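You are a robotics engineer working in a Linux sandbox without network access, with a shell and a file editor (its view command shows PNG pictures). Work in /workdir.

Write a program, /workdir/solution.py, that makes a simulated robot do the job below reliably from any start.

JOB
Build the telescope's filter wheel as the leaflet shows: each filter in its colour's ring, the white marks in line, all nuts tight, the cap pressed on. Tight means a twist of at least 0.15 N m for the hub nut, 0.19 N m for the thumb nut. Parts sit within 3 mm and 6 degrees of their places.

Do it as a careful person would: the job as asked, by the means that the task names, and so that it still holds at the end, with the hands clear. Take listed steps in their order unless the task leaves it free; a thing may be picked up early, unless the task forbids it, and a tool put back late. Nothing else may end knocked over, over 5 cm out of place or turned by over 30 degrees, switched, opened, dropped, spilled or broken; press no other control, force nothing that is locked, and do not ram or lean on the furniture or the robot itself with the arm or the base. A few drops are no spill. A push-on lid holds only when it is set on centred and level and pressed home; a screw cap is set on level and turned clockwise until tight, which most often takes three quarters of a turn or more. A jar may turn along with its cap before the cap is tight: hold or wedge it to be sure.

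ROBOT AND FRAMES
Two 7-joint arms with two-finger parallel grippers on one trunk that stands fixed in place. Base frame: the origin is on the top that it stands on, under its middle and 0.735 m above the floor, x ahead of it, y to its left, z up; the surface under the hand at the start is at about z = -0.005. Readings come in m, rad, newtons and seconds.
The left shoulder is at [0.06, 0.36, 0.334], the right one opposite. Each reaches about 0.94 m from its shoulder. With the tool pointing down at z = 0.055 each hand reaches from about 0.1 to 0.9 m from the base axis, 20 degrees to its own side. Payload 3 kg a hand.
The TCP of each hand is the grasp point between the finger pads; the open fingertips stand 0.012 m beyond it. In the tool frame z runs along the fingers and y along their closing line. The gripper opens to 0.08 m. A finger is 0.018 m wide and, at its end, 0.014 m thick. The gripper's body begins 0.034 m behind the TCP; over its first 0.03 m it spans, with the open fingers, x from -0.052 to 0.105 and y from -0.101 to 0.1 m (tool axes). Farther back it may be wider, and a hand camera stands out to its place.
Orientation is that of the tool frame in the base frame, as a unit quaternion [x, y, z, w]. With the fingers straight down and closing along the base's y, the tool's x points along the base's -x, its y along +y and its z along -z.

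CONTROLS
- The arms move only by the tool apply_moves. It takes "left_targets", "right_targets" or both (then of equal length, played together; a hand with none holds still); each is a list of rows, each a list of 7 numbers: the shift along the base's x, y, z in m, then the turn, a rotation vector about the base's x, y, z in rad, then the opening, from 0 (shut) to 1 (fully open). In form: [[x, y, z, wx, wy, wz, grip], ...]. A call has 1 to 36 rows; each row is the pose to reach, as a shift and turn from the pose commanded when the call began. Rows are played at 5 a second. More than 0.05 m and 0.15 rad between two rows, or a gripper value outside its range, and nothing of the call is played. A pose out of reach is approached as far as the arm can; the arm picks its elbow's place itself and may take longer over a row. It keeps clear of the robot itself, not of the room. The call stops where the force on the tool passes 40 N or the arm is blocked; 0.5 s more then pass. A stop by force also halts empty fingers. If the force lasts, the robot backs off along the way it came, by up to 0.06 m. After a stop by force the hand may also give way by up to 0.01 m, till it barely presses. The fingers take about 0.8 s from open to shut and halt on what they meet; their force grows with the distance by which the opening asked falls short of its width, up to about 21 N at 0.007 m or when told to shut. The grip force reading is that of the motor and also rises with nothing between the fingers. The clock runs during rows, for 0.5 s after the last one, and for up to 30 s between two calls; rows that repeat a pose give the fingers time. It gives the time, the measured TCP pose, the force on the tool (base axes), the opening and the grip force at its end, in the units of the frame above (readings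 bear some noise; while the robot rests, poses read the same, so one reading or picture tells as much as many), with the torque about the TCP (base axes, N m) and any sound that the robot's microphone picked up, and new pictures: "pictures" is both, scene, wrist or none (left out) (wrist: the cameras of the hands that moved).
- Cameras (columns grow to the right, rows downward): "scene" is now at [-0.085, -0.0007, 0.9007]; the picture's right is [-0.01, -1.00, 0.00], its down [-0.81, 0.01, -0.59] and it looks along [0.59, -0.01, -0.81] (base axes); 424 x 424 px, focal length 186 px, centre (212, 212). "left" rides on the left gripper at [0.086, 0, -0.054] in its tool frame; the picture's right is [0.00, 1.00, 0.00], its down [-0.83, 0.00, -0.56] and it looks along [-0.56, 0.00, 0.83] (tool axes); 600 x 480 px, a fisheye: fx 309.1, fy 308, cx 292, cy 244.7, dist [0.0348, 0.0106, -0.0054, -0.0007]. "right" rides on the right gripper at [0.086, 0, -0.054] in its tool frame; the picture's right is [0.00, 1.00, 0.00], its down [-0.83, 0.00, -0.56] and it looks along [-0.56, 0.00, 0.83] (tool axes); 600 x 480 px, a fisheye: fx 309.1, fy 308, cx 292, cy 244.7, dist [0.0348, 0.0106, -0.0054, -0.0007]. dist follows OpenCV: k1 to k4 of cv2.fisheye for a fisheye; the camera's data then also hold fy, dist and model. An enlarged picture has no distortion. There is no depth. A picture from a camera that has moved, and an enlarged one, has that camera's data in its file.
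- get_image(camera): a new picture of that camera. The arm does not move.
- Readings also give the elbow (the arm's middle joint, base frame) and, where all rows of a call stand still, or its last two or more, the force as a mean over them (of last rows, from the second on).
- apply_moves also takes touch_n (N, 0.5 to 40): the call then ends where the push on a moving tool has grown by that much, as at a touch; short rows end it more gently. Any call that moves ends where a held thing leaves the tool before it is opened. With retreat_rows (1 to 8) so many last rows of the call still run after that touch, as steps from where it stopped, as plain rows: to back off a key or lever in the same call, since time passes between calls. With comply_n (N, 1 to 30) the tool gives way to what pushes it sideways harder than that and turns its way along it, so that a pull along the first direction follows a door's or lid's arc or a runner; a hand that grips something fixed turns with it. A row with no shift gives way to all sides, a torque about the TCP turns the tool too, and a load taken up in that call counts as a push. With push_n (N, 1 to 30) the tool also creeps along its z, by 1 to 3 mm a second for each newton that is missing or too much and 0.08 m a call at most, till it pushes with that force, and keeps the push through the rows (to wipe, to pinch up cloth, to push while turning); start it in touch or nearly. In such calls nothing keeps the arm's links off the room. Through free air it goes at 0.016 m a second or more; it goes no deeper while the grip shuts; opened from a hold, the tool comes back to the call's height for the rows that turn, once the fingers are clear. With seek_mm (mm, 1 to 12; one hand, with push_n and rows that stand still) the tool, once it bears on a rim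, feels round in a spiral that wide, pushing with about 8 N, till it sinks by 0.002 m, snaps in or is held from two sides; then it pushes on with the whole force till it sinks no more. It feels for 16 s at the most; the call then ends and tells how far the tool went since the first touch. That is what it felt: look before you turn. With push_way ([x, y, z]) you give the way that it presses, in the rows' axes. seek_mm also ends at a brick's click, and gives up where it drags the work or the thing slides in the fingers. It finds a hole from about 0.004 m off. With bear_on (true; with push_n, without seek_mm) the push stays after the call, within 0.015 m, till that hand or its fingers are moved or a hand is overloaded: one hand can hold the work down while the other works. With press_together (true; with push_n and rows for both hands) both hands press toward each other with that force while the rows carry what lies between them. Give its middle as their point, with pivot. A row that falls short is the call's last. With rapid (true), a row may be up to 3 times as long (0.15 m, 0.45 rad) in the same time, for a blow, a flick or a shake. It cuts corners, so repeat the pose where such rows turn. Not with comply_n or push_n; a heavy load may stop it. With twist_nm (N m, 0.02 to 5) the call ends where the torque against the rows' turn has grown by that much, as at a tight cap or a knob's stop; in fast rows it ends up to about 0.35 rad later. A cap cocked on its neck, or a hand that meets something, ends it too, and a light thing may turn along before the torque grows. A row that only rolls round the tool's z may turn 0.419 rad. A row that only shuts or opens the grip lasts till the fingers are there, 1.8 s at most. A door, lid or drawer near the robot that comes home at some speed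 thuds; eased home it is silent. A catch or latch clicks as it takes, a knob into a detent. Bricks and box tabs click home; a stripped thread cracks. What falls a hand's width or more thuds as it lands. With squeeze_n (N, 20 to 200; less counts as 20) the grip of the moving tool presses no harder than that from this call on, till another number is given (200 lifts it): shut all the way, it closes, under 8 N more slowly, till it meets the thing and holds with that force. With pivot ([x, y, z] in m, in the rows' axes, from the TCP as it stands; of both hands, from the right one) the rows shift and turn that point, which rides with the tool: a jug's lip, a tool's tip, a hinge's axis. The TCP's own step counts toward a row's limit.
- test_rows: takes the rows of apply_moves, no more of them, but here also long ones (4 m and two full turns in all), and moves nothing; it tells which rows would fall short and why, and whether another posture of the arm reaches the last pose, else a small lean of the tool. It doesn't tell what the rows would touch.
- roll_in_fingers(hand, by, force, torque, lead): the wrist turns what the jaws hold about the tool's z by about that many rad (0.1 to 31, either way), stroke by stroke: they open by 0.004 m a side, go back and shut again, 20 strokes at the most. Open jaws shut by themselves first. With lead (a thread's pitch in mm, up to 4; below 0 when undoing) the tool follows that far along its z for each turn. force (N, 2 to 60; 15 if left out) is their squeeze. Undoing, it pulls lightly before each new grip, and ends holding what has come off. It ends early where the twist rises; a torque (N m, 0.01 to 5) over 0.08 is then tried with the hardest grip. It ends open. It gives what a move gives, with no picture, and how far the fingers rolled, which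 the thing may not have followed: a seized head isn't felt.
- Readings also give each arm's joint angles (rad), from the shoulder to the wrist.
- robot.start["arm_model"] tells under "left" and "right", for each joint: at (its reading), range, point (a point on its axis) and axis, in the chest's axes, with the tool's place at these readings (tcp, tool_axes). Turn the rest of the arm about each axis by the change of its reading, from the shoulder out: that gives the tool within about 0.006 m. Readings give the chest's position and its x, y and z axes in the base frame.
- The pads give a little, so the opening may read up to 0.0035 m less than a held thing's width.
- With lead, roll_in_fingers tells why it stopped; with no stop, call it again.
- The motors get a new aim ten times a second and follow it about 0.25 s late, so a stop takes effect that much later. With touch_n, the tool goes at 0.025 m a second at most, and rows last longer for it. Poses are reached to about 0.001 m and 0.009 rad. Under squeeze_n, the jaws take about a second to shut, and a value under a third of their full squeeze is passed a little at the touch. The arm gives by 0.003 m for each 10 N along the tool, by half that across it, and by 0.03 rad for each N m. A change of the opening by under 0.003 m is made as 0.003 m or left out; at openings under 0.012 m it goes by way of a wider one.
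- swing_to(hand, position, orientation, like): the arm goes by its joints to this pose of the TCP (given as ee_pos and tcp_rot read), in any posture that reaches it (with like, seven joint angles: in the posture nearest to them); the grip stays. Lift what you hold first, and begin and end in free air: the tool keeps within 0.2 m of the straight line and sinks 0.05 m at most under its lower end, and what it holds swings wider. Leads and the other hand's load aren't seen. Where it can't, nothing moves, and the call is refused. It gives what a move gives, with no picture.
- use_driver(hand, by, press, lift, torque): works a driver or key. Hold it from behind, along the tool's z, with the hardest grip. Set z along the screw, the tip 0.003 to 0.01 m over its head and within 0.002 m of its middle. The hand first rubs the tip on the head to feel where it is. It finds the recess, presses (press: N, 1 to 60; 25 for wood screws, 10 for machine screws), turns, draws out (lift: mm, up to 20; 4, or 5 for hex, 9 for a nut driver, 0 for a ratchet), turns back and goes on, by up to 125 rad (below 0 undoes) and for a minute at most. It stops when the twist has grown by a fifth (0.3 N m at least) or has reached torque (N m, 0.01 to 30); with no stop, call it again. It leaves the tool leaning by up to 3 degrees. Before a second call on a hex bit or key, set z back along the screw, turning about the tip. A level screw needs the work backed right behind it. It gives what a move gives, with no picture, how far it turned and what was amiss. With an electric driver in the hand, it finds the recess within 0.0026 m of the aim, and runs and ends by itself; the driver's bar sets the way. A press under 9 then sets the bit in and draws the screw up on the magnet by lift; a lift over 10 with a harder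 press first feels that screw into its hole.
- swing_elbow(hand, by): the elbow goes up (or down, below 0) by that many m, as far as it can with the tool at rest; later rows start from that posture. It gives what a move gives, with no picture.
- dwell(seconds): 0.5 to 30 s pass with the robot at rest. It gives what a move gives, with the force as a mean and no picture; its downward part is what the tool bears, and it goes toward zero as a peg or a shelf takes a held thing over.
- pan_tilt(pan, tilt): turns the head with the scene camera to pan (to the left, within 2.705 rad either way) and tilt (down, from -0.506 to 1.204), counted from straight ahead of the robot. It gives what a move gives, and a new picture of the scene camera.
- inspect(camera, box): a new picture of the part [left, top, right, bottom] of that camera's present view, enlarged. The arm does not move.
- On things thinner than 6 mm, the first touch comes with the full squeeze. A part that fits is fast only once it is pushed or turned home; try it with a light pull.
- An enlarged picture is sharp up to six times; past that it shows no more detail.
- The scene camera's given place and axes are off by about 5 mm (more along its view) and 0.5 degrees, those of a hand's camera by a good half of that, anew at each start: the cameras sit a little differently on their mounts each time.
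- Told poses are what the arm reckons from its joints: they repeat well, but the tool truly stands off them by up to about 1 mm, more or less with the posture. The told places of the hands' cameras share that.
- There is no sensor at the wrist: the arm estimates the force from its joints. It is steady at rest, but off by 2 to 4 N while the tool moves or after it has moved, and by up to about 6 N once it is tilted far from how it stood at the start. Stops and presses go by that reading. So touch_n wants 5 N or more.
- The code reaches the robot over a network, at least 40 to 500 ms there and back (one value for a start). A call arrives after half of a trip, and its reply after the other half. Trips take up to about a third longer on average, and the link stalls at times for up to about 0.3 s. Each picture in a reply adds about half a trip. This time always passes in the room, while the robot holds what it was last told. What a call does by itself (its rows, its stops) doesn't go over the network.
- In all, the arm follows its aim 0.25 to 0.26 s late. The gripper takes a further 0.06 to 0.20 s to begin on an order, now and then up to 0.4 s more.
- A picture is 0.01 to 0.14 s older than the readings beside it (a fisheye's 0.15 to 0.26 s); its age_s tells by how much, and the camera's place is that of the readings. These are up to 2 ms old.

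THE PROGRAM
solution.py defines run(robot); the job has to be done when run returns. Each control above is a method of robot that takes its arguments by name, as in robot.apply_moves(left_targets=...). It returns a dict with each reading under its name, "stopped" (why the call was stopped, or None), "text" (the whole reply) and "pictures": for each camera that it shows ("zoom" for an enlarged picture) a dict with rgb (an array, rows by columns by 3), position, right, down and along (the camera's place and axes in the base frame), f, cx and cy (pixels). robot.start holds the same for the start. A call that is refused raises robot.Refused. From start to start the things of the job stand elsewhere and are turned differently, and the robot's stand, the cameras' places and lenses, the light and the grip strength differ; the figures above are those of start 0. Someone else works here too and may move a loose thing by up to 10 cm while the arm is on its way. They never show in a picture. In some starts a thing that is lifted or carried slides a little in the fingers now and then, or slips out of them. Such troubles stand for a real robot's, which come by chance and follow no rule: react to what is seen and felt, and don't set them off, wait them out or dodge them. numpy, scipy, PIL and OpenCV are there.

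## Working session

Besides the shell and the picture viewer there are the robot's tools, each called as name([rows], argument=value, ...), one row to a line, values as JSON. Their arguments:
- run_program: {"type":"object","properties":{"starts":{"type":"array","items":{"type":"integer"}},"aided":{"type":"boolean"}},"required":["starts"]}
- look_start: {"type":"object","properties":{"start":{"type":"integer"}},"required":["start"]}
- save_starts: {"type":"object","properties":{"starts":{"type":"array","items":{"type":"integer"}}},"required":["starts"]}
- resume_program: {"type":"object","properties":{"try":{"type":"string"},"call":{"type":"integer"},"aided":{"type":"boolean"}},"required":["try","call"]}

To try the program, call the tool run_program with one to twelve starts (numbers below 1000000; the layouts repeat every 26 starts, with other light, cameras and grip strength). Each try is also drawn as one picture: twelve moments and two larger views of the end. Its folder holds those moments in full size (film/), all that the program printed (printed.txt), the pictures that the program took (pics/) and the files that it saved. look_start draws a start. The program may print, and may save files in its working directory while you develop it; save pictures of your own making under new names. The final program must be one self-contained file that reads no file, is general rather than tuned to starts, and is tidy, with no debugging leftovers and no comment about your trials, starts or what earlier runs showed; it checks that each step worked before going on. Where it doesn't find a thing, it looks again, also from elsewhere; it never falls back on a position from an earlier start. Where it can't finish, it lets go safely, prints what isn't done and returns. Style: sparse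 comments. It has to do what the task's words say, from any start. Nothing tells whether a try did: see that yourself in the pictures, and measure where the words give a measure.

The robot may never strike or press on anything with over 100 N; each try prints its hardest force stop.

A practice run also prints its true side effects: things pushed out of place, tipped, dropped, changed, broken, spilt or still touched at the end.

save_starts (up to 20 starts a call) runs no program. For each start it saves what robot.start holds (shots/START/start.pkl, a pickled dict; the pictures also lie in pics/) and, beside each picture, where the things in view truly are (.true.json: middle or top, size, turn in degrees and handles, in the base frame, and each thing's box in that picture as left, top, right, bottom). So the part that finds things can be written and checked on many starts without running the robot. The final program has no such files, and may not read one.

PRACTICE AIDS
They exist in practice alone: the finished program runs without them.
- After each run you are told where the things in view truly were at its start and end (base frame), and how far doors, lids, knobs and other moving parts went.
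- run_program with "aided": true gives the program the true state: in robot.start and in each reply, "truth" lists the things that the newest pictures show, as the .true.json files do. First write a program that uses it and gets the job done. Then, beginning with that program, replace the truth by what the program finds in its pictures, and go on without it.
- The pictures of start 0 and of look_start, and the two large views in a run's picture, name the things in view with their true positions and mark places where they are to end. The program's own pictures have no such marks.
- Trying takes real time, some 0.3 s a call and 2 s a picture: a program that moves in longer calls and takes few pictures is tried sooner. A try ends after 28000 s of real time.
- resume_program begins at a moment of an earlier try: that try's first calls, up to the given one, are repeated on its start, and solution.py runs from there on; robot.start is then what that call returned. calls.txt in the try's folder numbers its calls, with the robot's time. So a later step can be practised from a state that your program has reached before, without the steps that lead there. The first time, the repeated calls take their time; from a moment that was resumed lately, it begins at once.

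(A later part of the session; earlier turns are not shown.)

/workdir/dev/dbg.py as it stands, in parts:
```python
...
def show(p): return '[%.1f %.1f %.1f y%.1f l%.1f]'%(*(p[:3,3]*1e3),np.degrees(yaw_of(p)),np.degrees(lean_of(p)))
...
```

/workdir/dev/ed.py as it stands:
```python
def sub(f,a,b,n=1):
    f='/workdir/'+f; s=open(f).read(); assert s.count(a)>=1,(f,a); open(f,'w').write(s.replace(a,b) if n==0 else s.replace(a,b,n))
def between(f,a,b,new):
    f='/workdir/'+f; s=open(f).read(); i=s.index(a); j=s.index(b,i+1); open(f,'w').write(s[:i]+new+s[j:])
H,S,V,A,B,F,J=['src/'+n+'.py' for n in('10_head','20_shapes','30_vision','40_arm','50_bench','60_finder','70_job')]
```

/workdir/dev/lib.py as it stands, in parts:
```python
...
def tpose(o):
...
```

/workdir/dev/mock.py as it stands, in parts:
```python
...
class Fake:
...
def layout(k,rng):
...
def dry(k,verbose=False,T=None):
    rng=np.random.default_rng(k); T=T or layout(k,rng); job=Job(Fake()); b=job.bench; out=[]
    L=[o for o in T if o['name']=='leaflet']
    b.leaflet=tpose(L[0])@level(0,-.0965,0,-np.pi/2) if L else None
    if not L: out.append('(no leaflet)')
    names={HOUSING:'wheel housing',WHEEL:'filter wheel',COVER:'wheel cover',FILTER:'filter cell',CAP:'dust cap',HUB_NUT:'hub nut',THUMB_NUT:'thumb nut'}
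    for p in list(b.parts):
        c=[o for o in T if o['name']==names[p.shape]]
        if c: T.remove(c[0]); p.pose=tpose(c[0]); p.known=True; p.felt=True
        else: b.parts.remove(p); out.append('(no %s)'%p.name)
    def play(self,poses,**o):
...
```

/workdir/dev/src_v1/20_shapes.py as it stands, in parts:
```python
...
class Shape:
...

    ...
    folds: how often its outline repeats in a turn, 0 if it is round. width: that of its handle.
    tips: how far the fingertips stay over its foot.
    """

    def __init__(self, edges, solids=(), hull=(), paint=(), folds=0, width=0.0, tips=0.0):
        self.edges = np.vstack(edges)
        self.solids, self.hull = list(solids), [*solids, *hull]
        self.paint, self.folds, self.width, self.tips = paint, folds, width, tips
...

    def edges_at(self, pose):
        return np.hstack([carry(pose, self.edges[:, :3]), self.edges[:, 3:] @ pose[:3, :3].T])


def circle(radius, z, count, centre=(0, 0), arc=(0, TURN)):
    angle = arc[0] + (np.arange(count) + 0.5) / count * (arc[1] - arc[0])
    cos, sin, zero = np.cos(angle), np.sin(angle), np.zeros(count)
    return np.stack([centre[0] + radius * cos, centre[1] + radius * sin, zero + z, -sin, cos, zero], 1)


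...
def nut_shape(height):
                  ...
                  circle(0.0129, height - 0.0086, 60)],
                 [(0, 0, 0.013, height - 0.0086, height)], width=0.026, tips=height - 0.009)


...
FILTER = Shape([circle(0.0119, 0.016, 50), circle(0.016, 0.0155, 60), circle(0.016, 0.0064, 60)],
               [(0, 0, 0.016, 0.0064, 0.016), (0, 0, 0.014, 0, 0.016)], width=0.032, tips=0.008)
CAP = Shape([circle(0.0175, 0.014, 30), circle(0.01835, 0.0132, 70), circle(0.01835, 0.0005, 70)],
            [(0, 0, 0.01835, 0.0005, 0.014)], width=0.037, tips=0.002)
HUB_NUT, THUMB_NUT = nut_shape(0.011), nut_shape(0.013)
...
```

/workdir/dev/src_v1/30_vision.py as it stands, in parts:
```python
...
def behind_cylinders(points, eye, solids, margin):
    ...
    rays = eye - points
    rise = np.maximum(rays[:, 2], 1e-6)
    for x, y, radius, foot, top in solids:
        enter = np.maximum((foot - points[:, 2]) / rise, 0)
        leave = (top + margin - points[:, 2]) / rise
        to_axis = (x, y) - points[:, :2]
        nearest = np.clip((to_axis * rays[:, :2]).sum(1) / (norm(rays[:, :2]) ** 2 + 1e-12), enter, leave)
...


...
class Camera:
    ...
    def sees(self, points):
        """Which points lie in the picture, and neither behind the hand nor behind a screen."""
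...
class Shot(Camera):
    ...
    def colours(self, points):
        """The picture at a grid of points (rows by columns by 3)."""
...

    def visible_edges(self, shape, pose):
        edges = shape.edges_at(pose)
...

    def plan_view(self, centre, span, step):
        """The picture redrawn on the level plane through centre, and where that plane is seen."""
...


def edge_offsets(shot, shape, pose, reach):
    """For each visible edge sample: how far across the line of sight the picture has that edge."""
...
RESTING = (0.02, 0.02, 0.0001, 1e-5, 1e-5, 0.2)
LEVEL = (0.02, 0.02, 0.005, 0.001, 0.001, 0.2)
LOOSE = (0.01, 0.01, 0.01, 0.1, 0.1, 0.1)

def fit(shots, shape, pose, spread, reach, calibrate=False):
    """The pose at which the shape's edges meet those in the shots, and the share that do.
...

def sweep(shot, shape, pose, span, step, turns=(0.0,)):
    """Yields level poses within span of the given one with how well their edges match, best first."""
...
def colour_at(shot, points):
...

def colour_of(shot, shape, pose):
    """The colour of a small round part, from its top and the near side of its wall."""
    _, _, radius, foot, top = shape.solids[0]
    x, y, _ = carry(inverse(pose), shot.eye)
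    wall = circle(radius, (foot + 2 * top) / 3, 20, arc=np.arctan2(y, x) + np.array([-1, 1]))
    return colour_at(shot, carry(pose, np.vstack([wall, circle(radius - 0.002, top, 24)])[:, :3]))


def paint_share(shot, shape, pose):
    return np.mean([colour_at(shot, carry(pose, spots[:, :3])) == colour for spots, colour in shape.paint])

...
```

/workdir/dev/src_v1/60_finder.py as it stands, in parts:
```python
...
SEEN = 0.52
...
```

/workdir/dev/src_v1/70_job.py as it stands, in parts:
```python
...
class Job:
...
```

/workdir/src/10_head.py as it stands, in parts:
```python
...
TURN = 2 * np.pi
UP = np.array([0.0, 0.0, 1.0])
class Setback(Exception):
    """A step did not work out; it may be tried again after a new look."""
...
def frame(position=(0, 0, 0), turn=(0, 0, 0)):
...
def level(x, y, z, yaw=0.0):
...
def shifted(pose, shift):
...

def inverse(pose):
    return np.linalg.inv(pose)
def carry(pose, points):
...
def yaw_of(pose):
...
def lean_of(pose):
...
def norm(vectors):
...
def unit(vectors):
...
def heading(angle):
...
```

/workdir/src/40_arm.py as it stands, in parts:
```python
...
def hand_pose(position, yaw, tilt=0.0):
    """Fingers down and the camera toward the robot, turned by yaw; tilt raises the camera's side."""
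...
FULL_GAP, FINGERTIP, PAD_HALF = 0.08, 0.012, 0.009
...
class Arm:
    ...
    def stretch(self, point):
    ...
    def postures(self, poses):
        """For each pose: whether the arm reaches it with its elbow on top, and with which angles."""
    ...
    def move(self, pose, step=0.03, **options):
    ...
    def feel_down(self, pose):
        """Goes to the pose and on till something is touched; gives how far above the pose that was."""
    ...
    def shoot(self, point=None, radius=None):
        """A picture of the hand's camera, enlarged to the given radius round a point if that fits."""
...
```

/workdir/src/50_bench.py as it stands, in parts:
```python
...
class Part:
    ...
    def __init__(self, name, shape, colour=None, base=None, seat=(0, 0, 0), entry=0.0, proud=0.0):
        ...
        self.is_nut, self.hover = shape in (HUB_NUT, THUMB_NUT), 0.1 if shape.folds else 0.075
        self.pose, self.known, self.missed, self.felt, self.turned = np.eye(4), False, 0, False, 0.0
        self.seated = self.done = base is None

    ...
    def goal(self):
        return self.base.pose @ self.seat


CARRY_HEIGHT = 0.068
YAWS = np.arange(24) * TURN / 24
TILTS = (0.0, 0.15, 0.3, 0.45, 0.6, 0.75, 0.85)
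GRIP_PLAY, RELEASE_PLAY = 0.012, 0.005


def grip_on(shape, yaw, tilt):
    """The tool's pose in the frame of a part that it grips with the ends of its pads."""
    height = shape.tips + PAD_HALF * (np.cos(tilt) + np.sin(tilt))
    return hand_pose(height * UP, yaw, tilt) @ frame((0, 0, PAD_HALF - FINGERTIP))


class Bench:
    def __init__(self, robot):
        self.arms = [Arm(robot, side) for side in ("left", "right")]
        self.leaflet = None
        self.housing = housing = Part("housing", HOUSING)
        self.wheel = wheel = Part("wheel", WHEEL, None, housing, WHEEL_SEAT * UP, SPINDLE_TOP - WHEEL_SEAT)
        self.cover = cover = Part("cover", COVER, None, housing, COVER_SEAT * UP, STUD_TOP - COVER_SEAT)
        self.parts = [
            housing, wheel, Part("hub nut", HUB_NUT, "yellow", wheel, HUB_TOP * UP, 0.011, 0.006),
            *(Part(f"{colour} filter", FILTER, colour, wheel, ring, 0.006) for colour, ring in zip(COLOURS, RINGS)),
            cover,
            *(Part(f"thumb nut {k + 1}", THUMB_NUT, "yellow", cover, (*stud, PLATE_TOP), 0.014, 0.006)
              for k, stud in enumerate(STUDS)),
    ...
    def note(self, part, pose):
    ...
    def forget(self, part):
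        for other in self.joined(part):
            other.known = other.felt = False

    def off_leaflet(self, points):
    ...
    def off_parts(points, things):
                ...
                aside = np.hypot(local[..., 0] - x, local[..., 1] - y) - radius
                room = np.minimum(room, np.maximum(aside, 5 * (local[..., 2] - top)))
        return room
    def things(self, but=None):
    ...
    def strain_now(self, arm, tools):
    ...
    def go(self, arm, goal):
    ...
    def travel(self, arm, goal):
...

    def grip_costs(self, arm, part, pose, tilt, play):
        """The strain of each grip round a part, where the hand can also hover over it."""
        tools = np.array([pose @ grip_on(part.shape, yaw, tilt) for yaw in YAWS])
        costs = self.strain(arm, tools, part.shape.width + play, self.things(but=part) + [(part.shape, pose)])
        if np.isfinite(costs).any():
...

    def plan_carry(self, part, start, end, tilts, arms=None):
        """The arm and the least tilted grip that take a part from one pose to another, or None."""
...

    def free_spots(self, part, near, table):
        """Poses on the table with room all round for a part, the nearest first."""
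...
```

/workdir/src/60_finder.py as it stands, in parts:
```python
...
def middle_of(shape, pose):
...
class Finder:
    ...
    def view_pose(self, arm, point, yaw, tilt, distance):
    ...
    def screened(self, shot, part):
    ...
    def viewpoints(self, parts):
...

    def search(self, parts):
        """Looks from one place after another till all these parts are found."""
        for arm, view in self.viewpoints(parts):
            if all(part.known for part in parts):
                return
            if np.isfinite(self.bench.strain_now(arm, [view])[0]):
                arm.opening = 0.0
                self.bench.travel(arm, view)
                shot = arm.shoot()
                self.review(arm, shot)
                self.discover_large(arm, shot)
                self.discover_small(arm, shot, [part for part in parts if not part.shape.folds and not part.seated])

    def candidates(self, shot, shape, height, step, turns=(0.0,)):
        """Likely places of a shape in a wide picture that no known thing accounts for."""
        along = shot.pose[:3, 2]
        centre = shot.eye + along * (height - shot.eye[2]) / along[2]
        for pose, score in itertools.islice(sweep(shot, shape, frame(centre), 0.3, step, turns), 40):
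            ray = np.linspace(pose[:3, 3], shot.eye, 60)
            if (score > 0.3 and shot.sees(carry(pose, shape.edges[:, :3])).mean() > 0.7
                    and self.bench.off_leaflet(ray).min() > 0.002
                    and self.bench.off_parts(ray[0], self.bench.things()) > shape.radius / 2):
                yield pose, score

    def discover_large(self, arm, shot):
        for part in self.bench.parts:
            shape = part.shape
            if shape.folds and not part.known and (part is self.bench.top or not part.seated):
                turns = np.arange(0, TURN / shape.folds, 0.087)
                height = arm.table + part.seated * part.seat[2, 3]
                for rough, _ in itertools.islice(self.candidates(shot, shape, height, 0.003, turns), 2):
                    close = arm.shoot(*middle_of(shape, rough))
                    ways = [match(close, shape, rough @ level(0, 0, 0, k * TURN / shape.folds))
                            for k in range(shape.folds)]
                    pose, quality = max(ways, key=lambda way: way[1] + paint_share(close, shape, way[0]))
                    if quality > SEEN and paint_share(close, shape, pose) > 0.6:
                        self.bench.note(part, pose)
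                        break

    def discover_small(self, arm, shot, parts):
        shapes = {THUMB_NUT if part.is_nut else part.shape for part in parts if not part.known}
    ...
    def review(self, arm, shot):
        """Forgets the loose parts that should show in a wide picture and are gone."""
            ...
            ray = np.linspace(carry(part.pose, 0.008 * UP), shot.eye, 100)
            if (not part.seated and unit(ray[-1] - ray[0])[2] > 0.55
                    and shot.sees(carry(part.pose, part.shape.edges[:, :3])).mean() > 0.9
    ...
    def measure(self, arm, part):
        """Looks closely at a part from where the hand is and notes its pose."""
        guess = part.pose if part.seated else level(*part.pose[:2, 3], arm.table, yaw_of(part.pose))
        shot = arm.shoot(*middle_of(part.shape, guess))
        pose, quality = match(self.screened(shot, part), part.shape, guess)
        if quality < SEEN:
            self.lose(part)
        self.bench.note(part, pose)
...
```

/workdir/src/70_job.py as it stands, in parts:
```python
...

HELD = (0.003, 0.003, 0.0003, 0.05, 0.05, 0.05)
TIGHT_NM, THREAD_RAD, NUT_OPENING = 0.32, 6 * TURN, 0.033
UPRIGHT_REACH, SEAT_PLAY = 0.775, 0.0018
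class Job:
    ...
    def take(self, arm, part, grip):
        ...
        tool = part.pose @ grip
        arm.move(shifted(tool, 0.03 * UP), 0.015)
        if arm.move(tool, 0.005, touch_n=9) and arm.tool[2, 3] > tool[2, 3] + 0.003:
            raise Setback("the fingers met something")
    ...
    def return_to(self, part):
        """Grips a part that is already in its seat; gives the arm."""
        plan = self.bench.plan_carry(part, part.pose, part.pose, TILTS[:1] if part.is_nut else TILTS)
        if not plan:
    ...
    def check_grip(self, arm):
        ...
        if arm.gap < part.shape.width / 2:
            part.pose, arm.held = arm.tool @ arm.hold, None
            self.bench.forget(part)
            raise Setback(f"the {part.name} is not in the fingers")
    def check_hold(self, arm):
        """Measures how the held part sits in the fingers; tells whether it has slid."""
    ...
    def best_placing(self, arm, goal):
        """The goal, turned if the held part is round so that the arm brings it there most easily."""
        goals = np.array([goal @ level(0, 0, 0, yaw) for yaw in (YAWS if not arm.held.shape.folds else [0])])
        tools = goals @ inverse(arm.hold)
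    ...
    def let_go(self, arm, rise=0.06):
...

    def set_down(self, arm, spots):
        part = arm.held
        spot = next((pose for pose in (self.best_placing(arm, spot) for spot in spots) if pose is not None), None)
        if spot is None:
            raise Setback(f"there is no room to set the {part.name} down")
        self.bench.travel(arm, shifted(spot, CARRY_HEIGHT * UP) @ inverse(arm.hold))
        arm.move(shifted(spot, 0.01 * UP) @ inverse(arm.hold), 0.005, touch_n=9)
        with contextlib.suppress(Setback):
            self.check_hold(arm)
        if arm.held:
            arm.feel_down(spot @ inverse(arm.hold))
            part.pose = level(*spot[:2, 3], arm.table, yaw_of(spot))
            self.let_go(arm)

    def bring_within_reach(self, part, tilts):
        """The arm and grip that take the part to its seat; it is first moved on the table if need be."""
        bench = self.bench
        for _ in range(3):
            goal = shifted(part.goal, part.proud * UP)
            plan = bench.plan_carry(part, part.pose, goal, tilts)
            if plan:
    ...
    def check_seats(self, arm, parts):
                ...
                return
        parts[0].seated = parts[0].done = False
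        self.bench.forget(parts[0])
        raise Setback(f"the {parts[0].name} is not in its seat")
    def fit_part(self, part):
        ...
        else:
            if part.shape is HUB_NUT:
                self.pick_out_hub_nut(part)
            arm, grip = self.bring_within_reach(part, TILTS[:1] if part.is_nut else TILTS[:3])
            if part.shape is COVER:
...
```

View /workdir/dev/m.png

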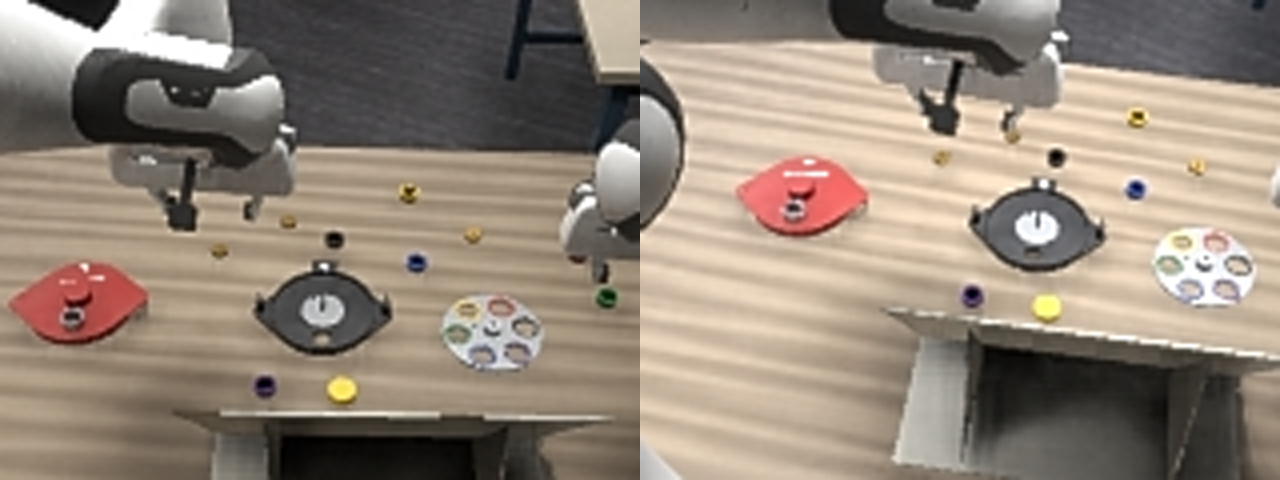

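```bash
cd /workdir/dev && python3 - <<'E'
from ed import *
# shapes
sub(S,'''    tips: how far the fingertips stay over its foot.
    """

    def __init__(self, edges, solids=(), hull=(), paint=(), folds=0, width=0.0, tips=0.0):
        self.edges = np.vstack(edges)
''','''    tips: how far the fingertips stay over its foot. underside: edges that show only from below.
    """

    def __init__(self, edges, solids=(), hull=(), paint=(), folds=0, width=0.0, tips=0.0, underside=()):
        self.edges, self.all_edges = np.vstack(edges), np.vstack([*edges, *underside])
''')
between(S,'''
    def edges_at''','''

def circle''','')
sub(S,'''width=0.026, tips=height - 0.009)''','''width=0.026, tips=height - 0.009,
                 underside=[circle(0.003, 0, 20), circle(0.0065, 0, 30)])''')
sub(S,'''width=0.032, tips=0.008)''','''width=0.032, tips=0.008,
               underside=[circle(0.0119, 0, 50), circle(0.0138, 0, 50)])''')
sub(S,'''width=0.037, tips=0.002)''','''width=0.037, tips=0.002, underside=[circle(0.0162, 0, 60)])''')
# vision
between(V,'    rise = np.maximum','        to_axis','''    for x, y, radius, foot, top in solids:
        enter, leave = np.sort(([[foot - min(margin, 0)], [top + margin]] - points[:, 2]) / (rays[:, 2] + 1e-9), 0)
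        enter = np.maximum(enter, 0)
''')
between(V,'    def visible_edges','    def plan_view','''    def facing_edges(self, shape, pose):
        eye = carry(inverse(pose), self.eye)
        edges = shape.edges if eye[2] > 0 else shape.all_edges
        edges = edges[~behind_cylinders(edges[:, :3], eye, shape.solids, -0.0006)]
        return np.hstack([carry(pose, edges[:, :3]), edges[:, 3:] @ pose[:3, :3].T])

    def visible_edges(self, shape, pose):
        edges = self.facing_edges(shape, pose)
        return edges[self.sees(edges[:, :3])]

''')
between(V,'    def plan_view','def edge_offsets','''    def edge_map(self, grid):
        """The strength and direction of the picture's edges, redrawn on a level grid."""
        view = 22 * np.sqrt(self.colours(grid) + 12)
        seen = self.sees(grid.reshape(-1, 3)).reshape(grid.shape[:2])
        along_x, along_y = (cv2.Sobel(view, cv2.CV_32F, *order) / 4 for order in ((0, 1), (1, 0)))
        field = np.dstack([(along_x ** 2 - along_y ** 2).sum(2), (2 * along_x * along_y).sum(2)])
        field *= (seen / ((along_x ** 2 + along_y ** 2).sum(2) + 25 ** 2))[..., None]
        return cv2.GaussianBlur(field, (0, 0), 0.8)

    def stencil(self, shape, pose, centre, half, step):
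        """What a shape would give in an edge map round centre."""
        edges = self.facing_edges(shape, pose)
        rays = edges[:, :3] - self.eye
        cells = np.rint((self.eye + rays * (centre[2] - self.eye[2]) / rays[:, 2:] - centre)[:, :2] / step)
        inside = (np.abs(cells) <= half).all(1)
        x, y, _ = unit(edges[:, 3:] - rays * edges[:, 5:] / rays[:, 2:])[inside].T
        stencil = np.zeros((2 * half + 1, 2 * half + 1, 2), np.float32)
        np.add.at(stencil, tuple(cells[inside].astype(int).T + half), np.stack([y * y - x * x, -2 * x * y], 1))
        return stencil


''')
between(V,'def sweep','TINTS =','''def sweep(shots, shape, poses, span, step):
    """Yields the poses, shifted level within span, at which the edges match; the best first, with its score."""
    centre = np.r_[poses[0][:2, 3], np.median(carry(poses[0], shape.edges[:, :3])[:, 2])]
    half = int((shape.radius + 0.012) / step)
    steps = np.arange(-round(span / step) - half, round(span / step) + half + 1) * step
    shifts = np.stack(np.meshgrid(steps, steps, [0.0], indexing="ij"), -1)[:, :, 0]
    maps = [shot.edge_map(centre + shifts) for shot in shots]
    scores = np.dstack([sum(cv2.matchTemplate(edge_map, shot.stencil(shape, pose, centre, half, step), cv2.TM_CCORR)
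                            for shot, edge_map in zip(shots, maps)) for pose in poses])
    best, scores, shifts = scores.argmax(2), scores.max(2), shifts[half:-half, half:-half]
    while scores.max() > 0:
        cell = np.unravel_index(scores.argmax(), scores.shape)
        found = shifted(poses[best[cell]], shifts[cell])
        yield found, scores[cell] / sum(max(len(shot.visible_edges(shape, found)), 0.3 * len(shape.edges))
                                        for shot in shots)
        scores[norm(shifts - shifts[cell]) < 1.5 * shape.radius] = 0


def match(shot, shape, pose, span=0.012):
    """The pose of a level part near the given one, and how well it shows there (0 to 1)."""
    poses = spun(pose, np.linspace(-0.16, 0.16, 11) if shape.folds else [0])
    pose, score = next(sweep([shot], shape, poses, span, 0.0013 if shape.folds else 0.0007), (pose, 0.0))
    pose, share = fit([shot], shape, pose, LEVEL if shape.folds else RESTING, 0.002)
    return pose, (score + share) / 2


def attitudes(shape):
    """The ways in which a part may lie after a fall, as poses round its middle."""
    leans = (0, 0.2, 0.4) if shape.folds else np.linspace(0, np.pi, 9)
    yaws = np.arange(0, TURN / shape.folds, 0.087) if shape.folds else [0]
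    return [pose for lean in leans for way in np.linspace(0, TURN, round(1 + 16 * np.sin(lean)), endpoint=False)
            for pose in spun(frame(turn=lean * heading(way)) @ frame(-shape.height / 2 * UP), yaws)]


def match_fallen(shots, shape, middle, span):
    """Poses of a part that may lie anyhow and on other things, with their quality; the best first."""
    step, ways = 0.003 if shape.folds else 0.0013, attitudes(shape)
    guesses = [guess for height in shape.height / 2 + np.arange(0, 0.05, 0.004) for guess in
               itertools.islice(sweep(shots, shape, shifted(ways, middle + height * UP), span, step), 3)]
    overturned = frame((0, 0, shape.height), (np.pi, 0, 0))
    variants = spun(np.eye(4), np.arange(shape.folds) * TURN / shape.folds) if shape.folds else [np.eye(4), overturned]
    found = []
    for rough, _ in sorted(guesses, key=lambda guess: -guess[1])[:12]:
        for variant in variants:
            pose, share = fit(shots, shape, rough @ variant, LOOSE, 0.004)
            _, score = next(sweep(shots, shape, [pose], 0, step / 2), (pose, 0.0))
            found.append((pose, (score + share) / 2))
    return sorted(found, key=lambda guess: -guess[1])


''')
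between(V,'def colour_of','def paint_share','''def colour_of(shot, shape, pose):
    """The colour of a small round part, from the near side of its wall and the face that shows."""
    _, _, radius, foot, top = shape.solids[0]
    x, y, z = carry(inverse(pose), shot.eye)
    near, far = (top, foot) if z > 0 else (foot, top)
    wall = circle(radius, (far + 2 * near) / 3, 20, arc=np.arctan2(y, x) + np.array([-1, 1]))
    return colour_at(shot, carry(pose, np.vstack([wall, circle(radius - 0.002, near, 24)])[:, :3]))


''')
sub(H,'''def inverse(pose):''','''def spun(pose, yaws):
    return np.array([pose @ level(0, 0, 0, yaw) for yaw in yaws])


def inverse(pose):''')
# finder
between(F,'    def search(','    def candidates','''    def search(self, parts):
        """Looks from one place after another till all these parts are found."""
        for part in parts:
            if part.fell:
                places = [part.pose[:3, 3]] + [part.pose[:3, 3] + 0.19 * heading(yaw) for yaw in YAWS[::4]]
                any(self.examine(part, place) for place in places)
        for arm, view in self.viewpoints(parts):
            if not all(part.known for part in parts) and np.isfinite(self.bench.strain_now(arm, [view])[0]):
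                arm.opening = 0.0
                self.bench.travel(arm, view)
                shot = arm.shoot()
                self.review(arm, shot)
                self.discover_large(arm, shot)
                self.discover_small(arm, shot, [part for part in parts if not part.shape.folds and not part.seated])
        for part in parts:
            if part.fell and part.known:
                self.examine(part, part.pose[:3, 3])

    def views_round(self, arm, point):
        """Up to three views of a point, as far apart as the arm has room for."""
        views = np.array([self.view_pose(arm, point, yaw, tilt, 0.25) for yaw in YAWS[::2] for tilt in (0, 0.45, 0.85)])
        eyes = (views @ arm.lens_in_tool)[:, :3, 3]
        usable = self.bench.off_leaflet(np.linspace(point, eyes, 20)).min(0) > 0.002
        apart = np.where(usable & np.isfinite(self.bench.strain_now(arm, views)), 1 + norm((eyes - point)[:, :2]), 0)
        chosen = []
        while len(chosen) < 3 and apart.max() > 0.04:
            chosen.append(views[apart.argmax()])
            apart = np.minimum(apart, norm(eyes - eyes[apart.argmax()]))
        return sorted(chosen, key=arm.wrist_yaw)

    def examine(self, part, place):
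        """Looks round a place for a fallen part; tells whether it is there."""
        bench, shape = self.bench, part.shape
        arm = min(bench.arms, key=lambda arm: arm.stretch(place))
        middle, shots = np.r_[place[:2], arm.table], []
        for view in self.views_round(arm, middle):
            arm.opening = 0.0
            bench.travel(arm, view)
            shots.append(arm.shoot(middle, 0.11 + shape.radius))
            shots[-1].screens = bench.things(but=part)
        for pose, quality in match_fallen(shots, shape, middle, 0.12) if len(shots) > 1 else []:
            agreement = np.mean([paint_share(shot, shape, pose) if shape.folds
                                 else colour_of(shot, shape, pose) == part.colour for shot in shots])
            if quality > SEEN and agreement > 0.6:
                bench.note(part, pose)
                part.fell = False
                return True
        return False

''')
sub(F,'sweep(shot, shape, frame(centre), 0.3, step, turns)','sweep([shot], shape, spun(frame(centre), turns), 0.3, step)')
sub(F,'''                    ways = [match(close, shape, rough @ level(0, 0, 0, k * TURN / shape.folds))
                            for k in range(shape.folds)]''','''                    ways = [match(close, shape, way) for way in spun(rough, np.arange(shape.folds) * TURN / shape.folds)]''')
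sub(F,'if (not part.seated and unit(ray','if (not part.seated and part.stands_on(arm.table) and unit(ray')
between(F,'        guess = part.pose if','        if quality < SEEN:\n            self.lose','''        shot = arm.shoot(*middle_of(part.shape, part.pose))
        if part.seated:
            pose, quality = match(self.screened(shot, part), part.shape, part.pose)
        elif part.stands_on(arm.table):
            pose, quality = match(shot, part.shape, level(*part.pose[:2, 3], arm.table, yaw_of(part.pose)))
        else:
            shot.screens = self.bench.things(but=part)
            pose, quality = fit([shot], part.shape, part.pose, NEARBY, 0.003)
            part.fell = quality < SEEN
''')
sub(V,'''LOOSE = (''','''NEARBY = (0.003, 0.003, 0.0003, 0.05, 0.05, 0.05)
LOOSE = (''')
sub(J,'''HELD = (0.003, 0.003, 0.0003, 0.05, 0.05, 0.05)
''',''); sub(J,'HELD','NEARBY')
# bench
sub(B,'''        self.pose, self.known, self.missed, self.felt, self.turned = np.eye(4), False, 0, False, 0.0
''','''        self.pose, self.missed, self.turned = np.eye(4), 0, 0.0
        self.known = self.felt = self.fell = False
''')
sub(B,'''        return self.base.pose @ self.seat
''','''        return self.base.pose @ self.seat

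    def stands_on(self, table):
        return abs(self.pose[2, 3] - table) < 0.004 and lean_of(self.pose) < 0.06
''')
between(B,'TILTS =','class Bench','''GRIP_PLAY, RELEASE_PLAY = 0.012, 0.005

# Grips as (tilt against the part's axis, how far the pads stop short of it), the best first.
UPRIGHT = [(0.0, 0.0)]
FITTING = UPRIGHT + [(0.15, 0.0), (0.3, 0.0)]
FETCHING = FITTING + [(0.45, 0.0), (0.6, 0.0), (0.75, 0.0), (0.85, 0.0), (0.65, 0.004), (0.7, 0.007)]
SIDEWAYS = [(TURN / 4 + tilt, 0.0) for tilt in (-0.15, 0.0, 0.2)]
OVERTURNED = [(np.pi + tilt, 0.0) for tilt in (0.0, 0.25, 0.5)]


def grip_on(shape, yaw, tilt, short=0.0):
    """The tool's pose in the frame of a part that it grips with the ends of its pads."""
    corner = PAD_HALF * (abs(np.cos(tilt)) + abs(np.sin(tilt)))
    if np.cos(tilt) > 0.5:
        height = max(shape.tips - 0.6 * short, 0.0012) + corner
    else:
        height = shape.height - (0.002 + corner if np.cos(tilt) < -0.5 else 0.004)
    return hand_pose(height * UP + short * heading(yaw), yaw, tilt) @ frame((0, 0, PAD_HALF - FINGERTIP))


''')
sub(B,'''                room = np.minimum(room, np.maximum(aside, 5 * (local[..., 2] - top)))''',
'''                beyond = np.maximum(local[..., 2] - top, -0.005 - local[..., 2])
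                room = np.minimum(room, np.maximum(aside, 5 * beyond))''')
between(B,'    def grip_costs','        costs = self.strain','''    def grip_costs(self, arm, part, pose, grips, play):
        """The strain of each grip round a part, where the hand can also hover over it."""
        tools = pose @ grips
''')
between(B,'    def plan_carry','    def free_spots','''    def plan_carry(self, part, start, end, kinds, arms=None):
        """The arm and grip that take a part most easily from one pose to another, or None."""
        least, plan = np.inf, None
        for rank, kind in enumerate(kinds):
            grips = np.array([grip_on(part.shape, yaw, *kind) for yaw in YAWS])
            for arm in (arms or self.arms) if rank < least else []:
                costs = rank + self.grip_costs(arm, part, start, grips, GRIP_PLAY)
                if np.isfinite(costs).any():
                    leaving = self.grip_costs(arm, part, end, grips, RELEASE_PLAY)
                    costs += 2 * (leaving if part.shape.folds else leaving.min())
                if costs.min() < least:
                    least, plan = costs.min(), (arm, grips[costs.argmin()])
        return plan

''')
# job
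for a,b in (('TILTS[:1]','UPRIGHT'),('TILTS[:3]','FITTING'),('TILTS','FETCHING'),('tilts','kinds')): sub(J,a,b,0)
sub(J,'np.array([goal @ level(0, 0, 0, yaw) for yaw in (YAWS if not arm.held.shape.folds else [0])])','spun(goal, [0] if arm.held.shape.folds else YAWS)')
sub(J,'''        arm.move(shifted(tool, 0.03 * UP), 0.015)
''','''        way_in = unit(UP - tool[2, 1] * tool[:3, 1])
        arm.move(shifted(tool, 0.03 * way_in), 0.015)
''')
sub(J,'''            part.pose, arm.held = arm.tool @ arm.hold, None
''','''            part.pose, part.fell, arm.held = arm.tool @ arm.hold, True, None
''')
sub(J,'''        parts[0].seated = parts[0].done = False
''','''        parts[0].seated, parts[0].done, parts[0].fell = False, False, True
''')
sub(J,'''    def bring_within_reach(''','''    def hand_over(self, giver):
        """Passes an overturned part to the other hand, which takes it from the right side; gives that arm."""
        bench, part = self.bench, giver.held
        taker = next(arm for arm in bench.arms if arm is not giver)
        closing = inverse(giver.hold)[:3, 1]
        grips = [grip_on(part.shape, np.arctan2(closing[1], closing[0]) + side, 0) for side in (0, np.pi)]
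        meetings = [(pose @ inverse(giver.hold), pose @ grip) for x in (0.56, 0.64, 0.72) for grip in grips
                    for pose in spun(frame((x, 0, 0.17), (giver.outward * TURN / 4, 0, 0)), YAWS)]
        offers, takes = np.swapaxes([pair for pair in meetings if min(tool[2, 0] for tool in pair) > 0.5], 0, 1)
        costs = bench.strain_now(giver, offers) + bench.strain_now(taker, takes)
        if np.isinf(costs).all():
            raise Setback(f"there is no room to turn the {part.name} over")
        offer, take = offers[costs.argmin()], takes[costs.argmin()]
        bench.travel(giver, offer)
        self.check_grip(giver)
        taker.opening = part.shape.width + GRIP_PLAY
        bench.go(taker, take @ frame(-0.12 * UP))
        taker.move(take @ frame(-0.03 * UP), 0.015)
        taker.move(take, 0.004, touch_n=9)
        taker.open_to(0)
        if taker.gap > part.shape.width / 2:
            giver.open_to(part.shape.width + GRIP_PLAY)
            giver.held, taker.held, taker.hold = None, part, inverse(take) @ offer @ giver.hold
        for arm in (giver, taker):
            arm.move(arm.aim @ frame(-0.13 * UP), 0.012)
        return giver if giver.held else taker

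    def stand_up(self, part):
        """Puts a part that lies on its side or its head back on its foot."""
        overturned = lean_of(part.pose) > 2.2
        plan = self.bench.plan_carry(part, part.pose, part.pose, OVERTURNED if overturned else SIDEWAYS)
        if not plan:
            raise Setback(f"the {part.name} can't be gripped as it lies")
        self.take(plan[0], part, plan[1])
        arm = self.hand_over(plan[0]) if overturned else plan[0]
        self.set_down(arm, self.bench.free_spots(part, arm.tool, arm.table))
        self.finder.search([part])

    def bring_within_reach(''')
between(J,'    def set_down','    def hand_over','''    def set_down(self, arm, spots):
        """Sets the held part on the table; one held sideways is set on its edge, to fall onto its foot."""
        part, tilt = arm.held, np.pi - lean_of(arm.hold)
        if tilt > 1.1:
            arm.hold = inverse(hand_pose(0.017 * UP, 0, 0.8) if tilt < 2.2 else hand_pose(0.014 * UP, 0))
        spot = next((pose for pose in (self.best_placing(arm, spot) for spot in spots) if pose is not None), None)
        if spot is None:
            raise Setback(f"there is no room to set the {part.name} down")
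        self.bench.travel(arm, shifted(spot, CARRY_HEIGHT * UP) @ inverse(arm.hold))
        arm.move(shifted(spot, 0.012 * UP) @ inverse(arm.hold), 0.005, touch_n=9)
        if tilt < 1.1:
            with contextlib.suppress(Setback):
                self.check_hold(arm)
        if arm.held is None:
            raise Setback(f"the {part.name} has slipped out")
        arm.feel_down(spot @ inverse(arm.hold))
        part.pose, part.fell = spot, tilt > 1.1
        self.let_go(arm)

''')
sub(J,'''            if part.shape is HUB_NUT:
''','''            if lean_of(part.pose) > 0.9:
                self.stand_up(part)
            if lean_of(part.pose) > 0.9 or not part.known:
                raise Setback(f"the {part.name} does not stand yet")
            if part.shape is HUB_NUT:
''')
sub(B,'''            other.known = other.felt = False''','''            other.known, other.felt = False, other.felt and other.fell''')
E
cat > ho.py <<'E'
from mock import *
job=Job(Fake()); b=job.bench
T=layout(19,None); L=[o for o in T if o['name']=='leaflet']; b.leaflet=tpose(L[0])@level(0,-.0965,0,-np.pi/2)
def play(self,poses,**o):
    ok,j=self.postures(poses); print(self.side,len(poses),ok.all(),'maxjump %.2f'%np.abs(np.diff(j,axis=0)).max(initial=0),show(poses[-1]),j[-1].round(2)); self.aim=self.tool=poses[-1]; return False
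def open_to(self,o): self.opening=o; self.gap=o if o else .03
Arm.play=play; Arm.open_to=open_to; Arm.raise_elbow=lambda s:None
for arm in b.arms[:1]:
    p=b.parts[3]; arm.held=p; arm.gap=.03; g=grip_on(FILTER,0,np.pi); arm.hold=inverse(g); arm.aim=arm.tool=hand_pose((.6,.1*arm.outward,.03),0)
    t=job.hand_over(arm); b.travel(t,hand_pose((.6,-.1*arm.outward,.09),0)); t.held=None
E
python3 ho.py; OMP_NUM_THREADS=1 python3 mock.py 1 12 15 19 2>&1 | sort -n | sed 's/ filter//g; s/ tilt//g; s/thumb nut /t/g'
```

```text
right 10 True maxjump 0.09 [520.00 -470.00 330.00] yaw 180.00 lean 159.95 [-0.21 -0.01  0.    2.04 -0.07  1.45 -0.19]
left 26 True maxjump 0.13 [560.00 -2.00 170.00] yaw -0.00 lean 90.00 [0.32 0.57 0.   2.1  1.86 1.43 0.97]
right 25 True maxjump 0.08 [560.00 -140.00 170.00] yaw 180.00 lean 90.00 [ 0.03  0.53  0.    2.19  1.6   1.56 -0.62]
right 7 True maxjump 0.03 [560.00 -50.00 170.00] yaw 180.00 lean 90.00 [ 0.22  0.55  0.    2.15  1.77  1.48 -0.61]
right 8 True maxjump 0.01 [560.00 -20.00 170.00] yaw 180.00 lean 90.00 [ 0.28  0.56  0.    2.12  1.82  1.45 -0.61]
left 11 True maxjump 0.03 [560.00 128.00 170.00] yaw -0.00 lean 90.00 [0.05 0.53 0.   2.19 1.62 1.55 0.95]
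right 11 True maxjump 0.03 [560.00 -150.00 170.00] yaw 180.00 lean 90.00 [ 0.01  0.53  0.    2.19  1.58  1.57 -0.62]
left 23 True maxjump 0.13 [520.00 470.00 330.00] yaw 180.00 lean 159.95 [-0.21 -0.01  0.    2.04 -0.07  1.45 -0.18]
right 27 True maxjump 0.09 [600.00 -100.00 90.00] yaw 180.00 lean 180.00 [0.45 0.52 0.   2.03 0.   0.6  0.45]
1 4s draw(-39 10) [l hub nut 0.15 @0.359] stage(hub nut 0.42 0.18) h:37 [r red 0.30 @0.709] [r yellow 0.15 @0.403] draw(-9 5) t:37 t:37
12 5s h:37 [r black 0.45 @0.860] stage(black 0.78 -0.12) [r red 0.75 @0.887] stage(red 0.74 -0.04) t:37 [l t2 0.60 @0.858] stage(t2 0.76 0.08) t:37
15 5s [r wheel 0.30 @0.695] FAIL(the hub nut is out of reach) [r purple 0.60 @0.852] stage(purple 0.74 -0.04) [r red 0.30 @0.835] [l yellow 0.60 @0.852] stage(yellow 0.80 0.22) FAIL(the green is out of reach) t:37 FAIL(the t2 is out of reach) [l dust cap 0.30 @0.596]
19 4s [r hub nut 0.45 @0.510] stage(hub nut 0.56 -0.14) h:37 FAIL(the red is out of reach) [r green 0.30 @0.512] t:37 [l t2 0.45 @0.833] stage(t2 0.80 0.20) t:37
```

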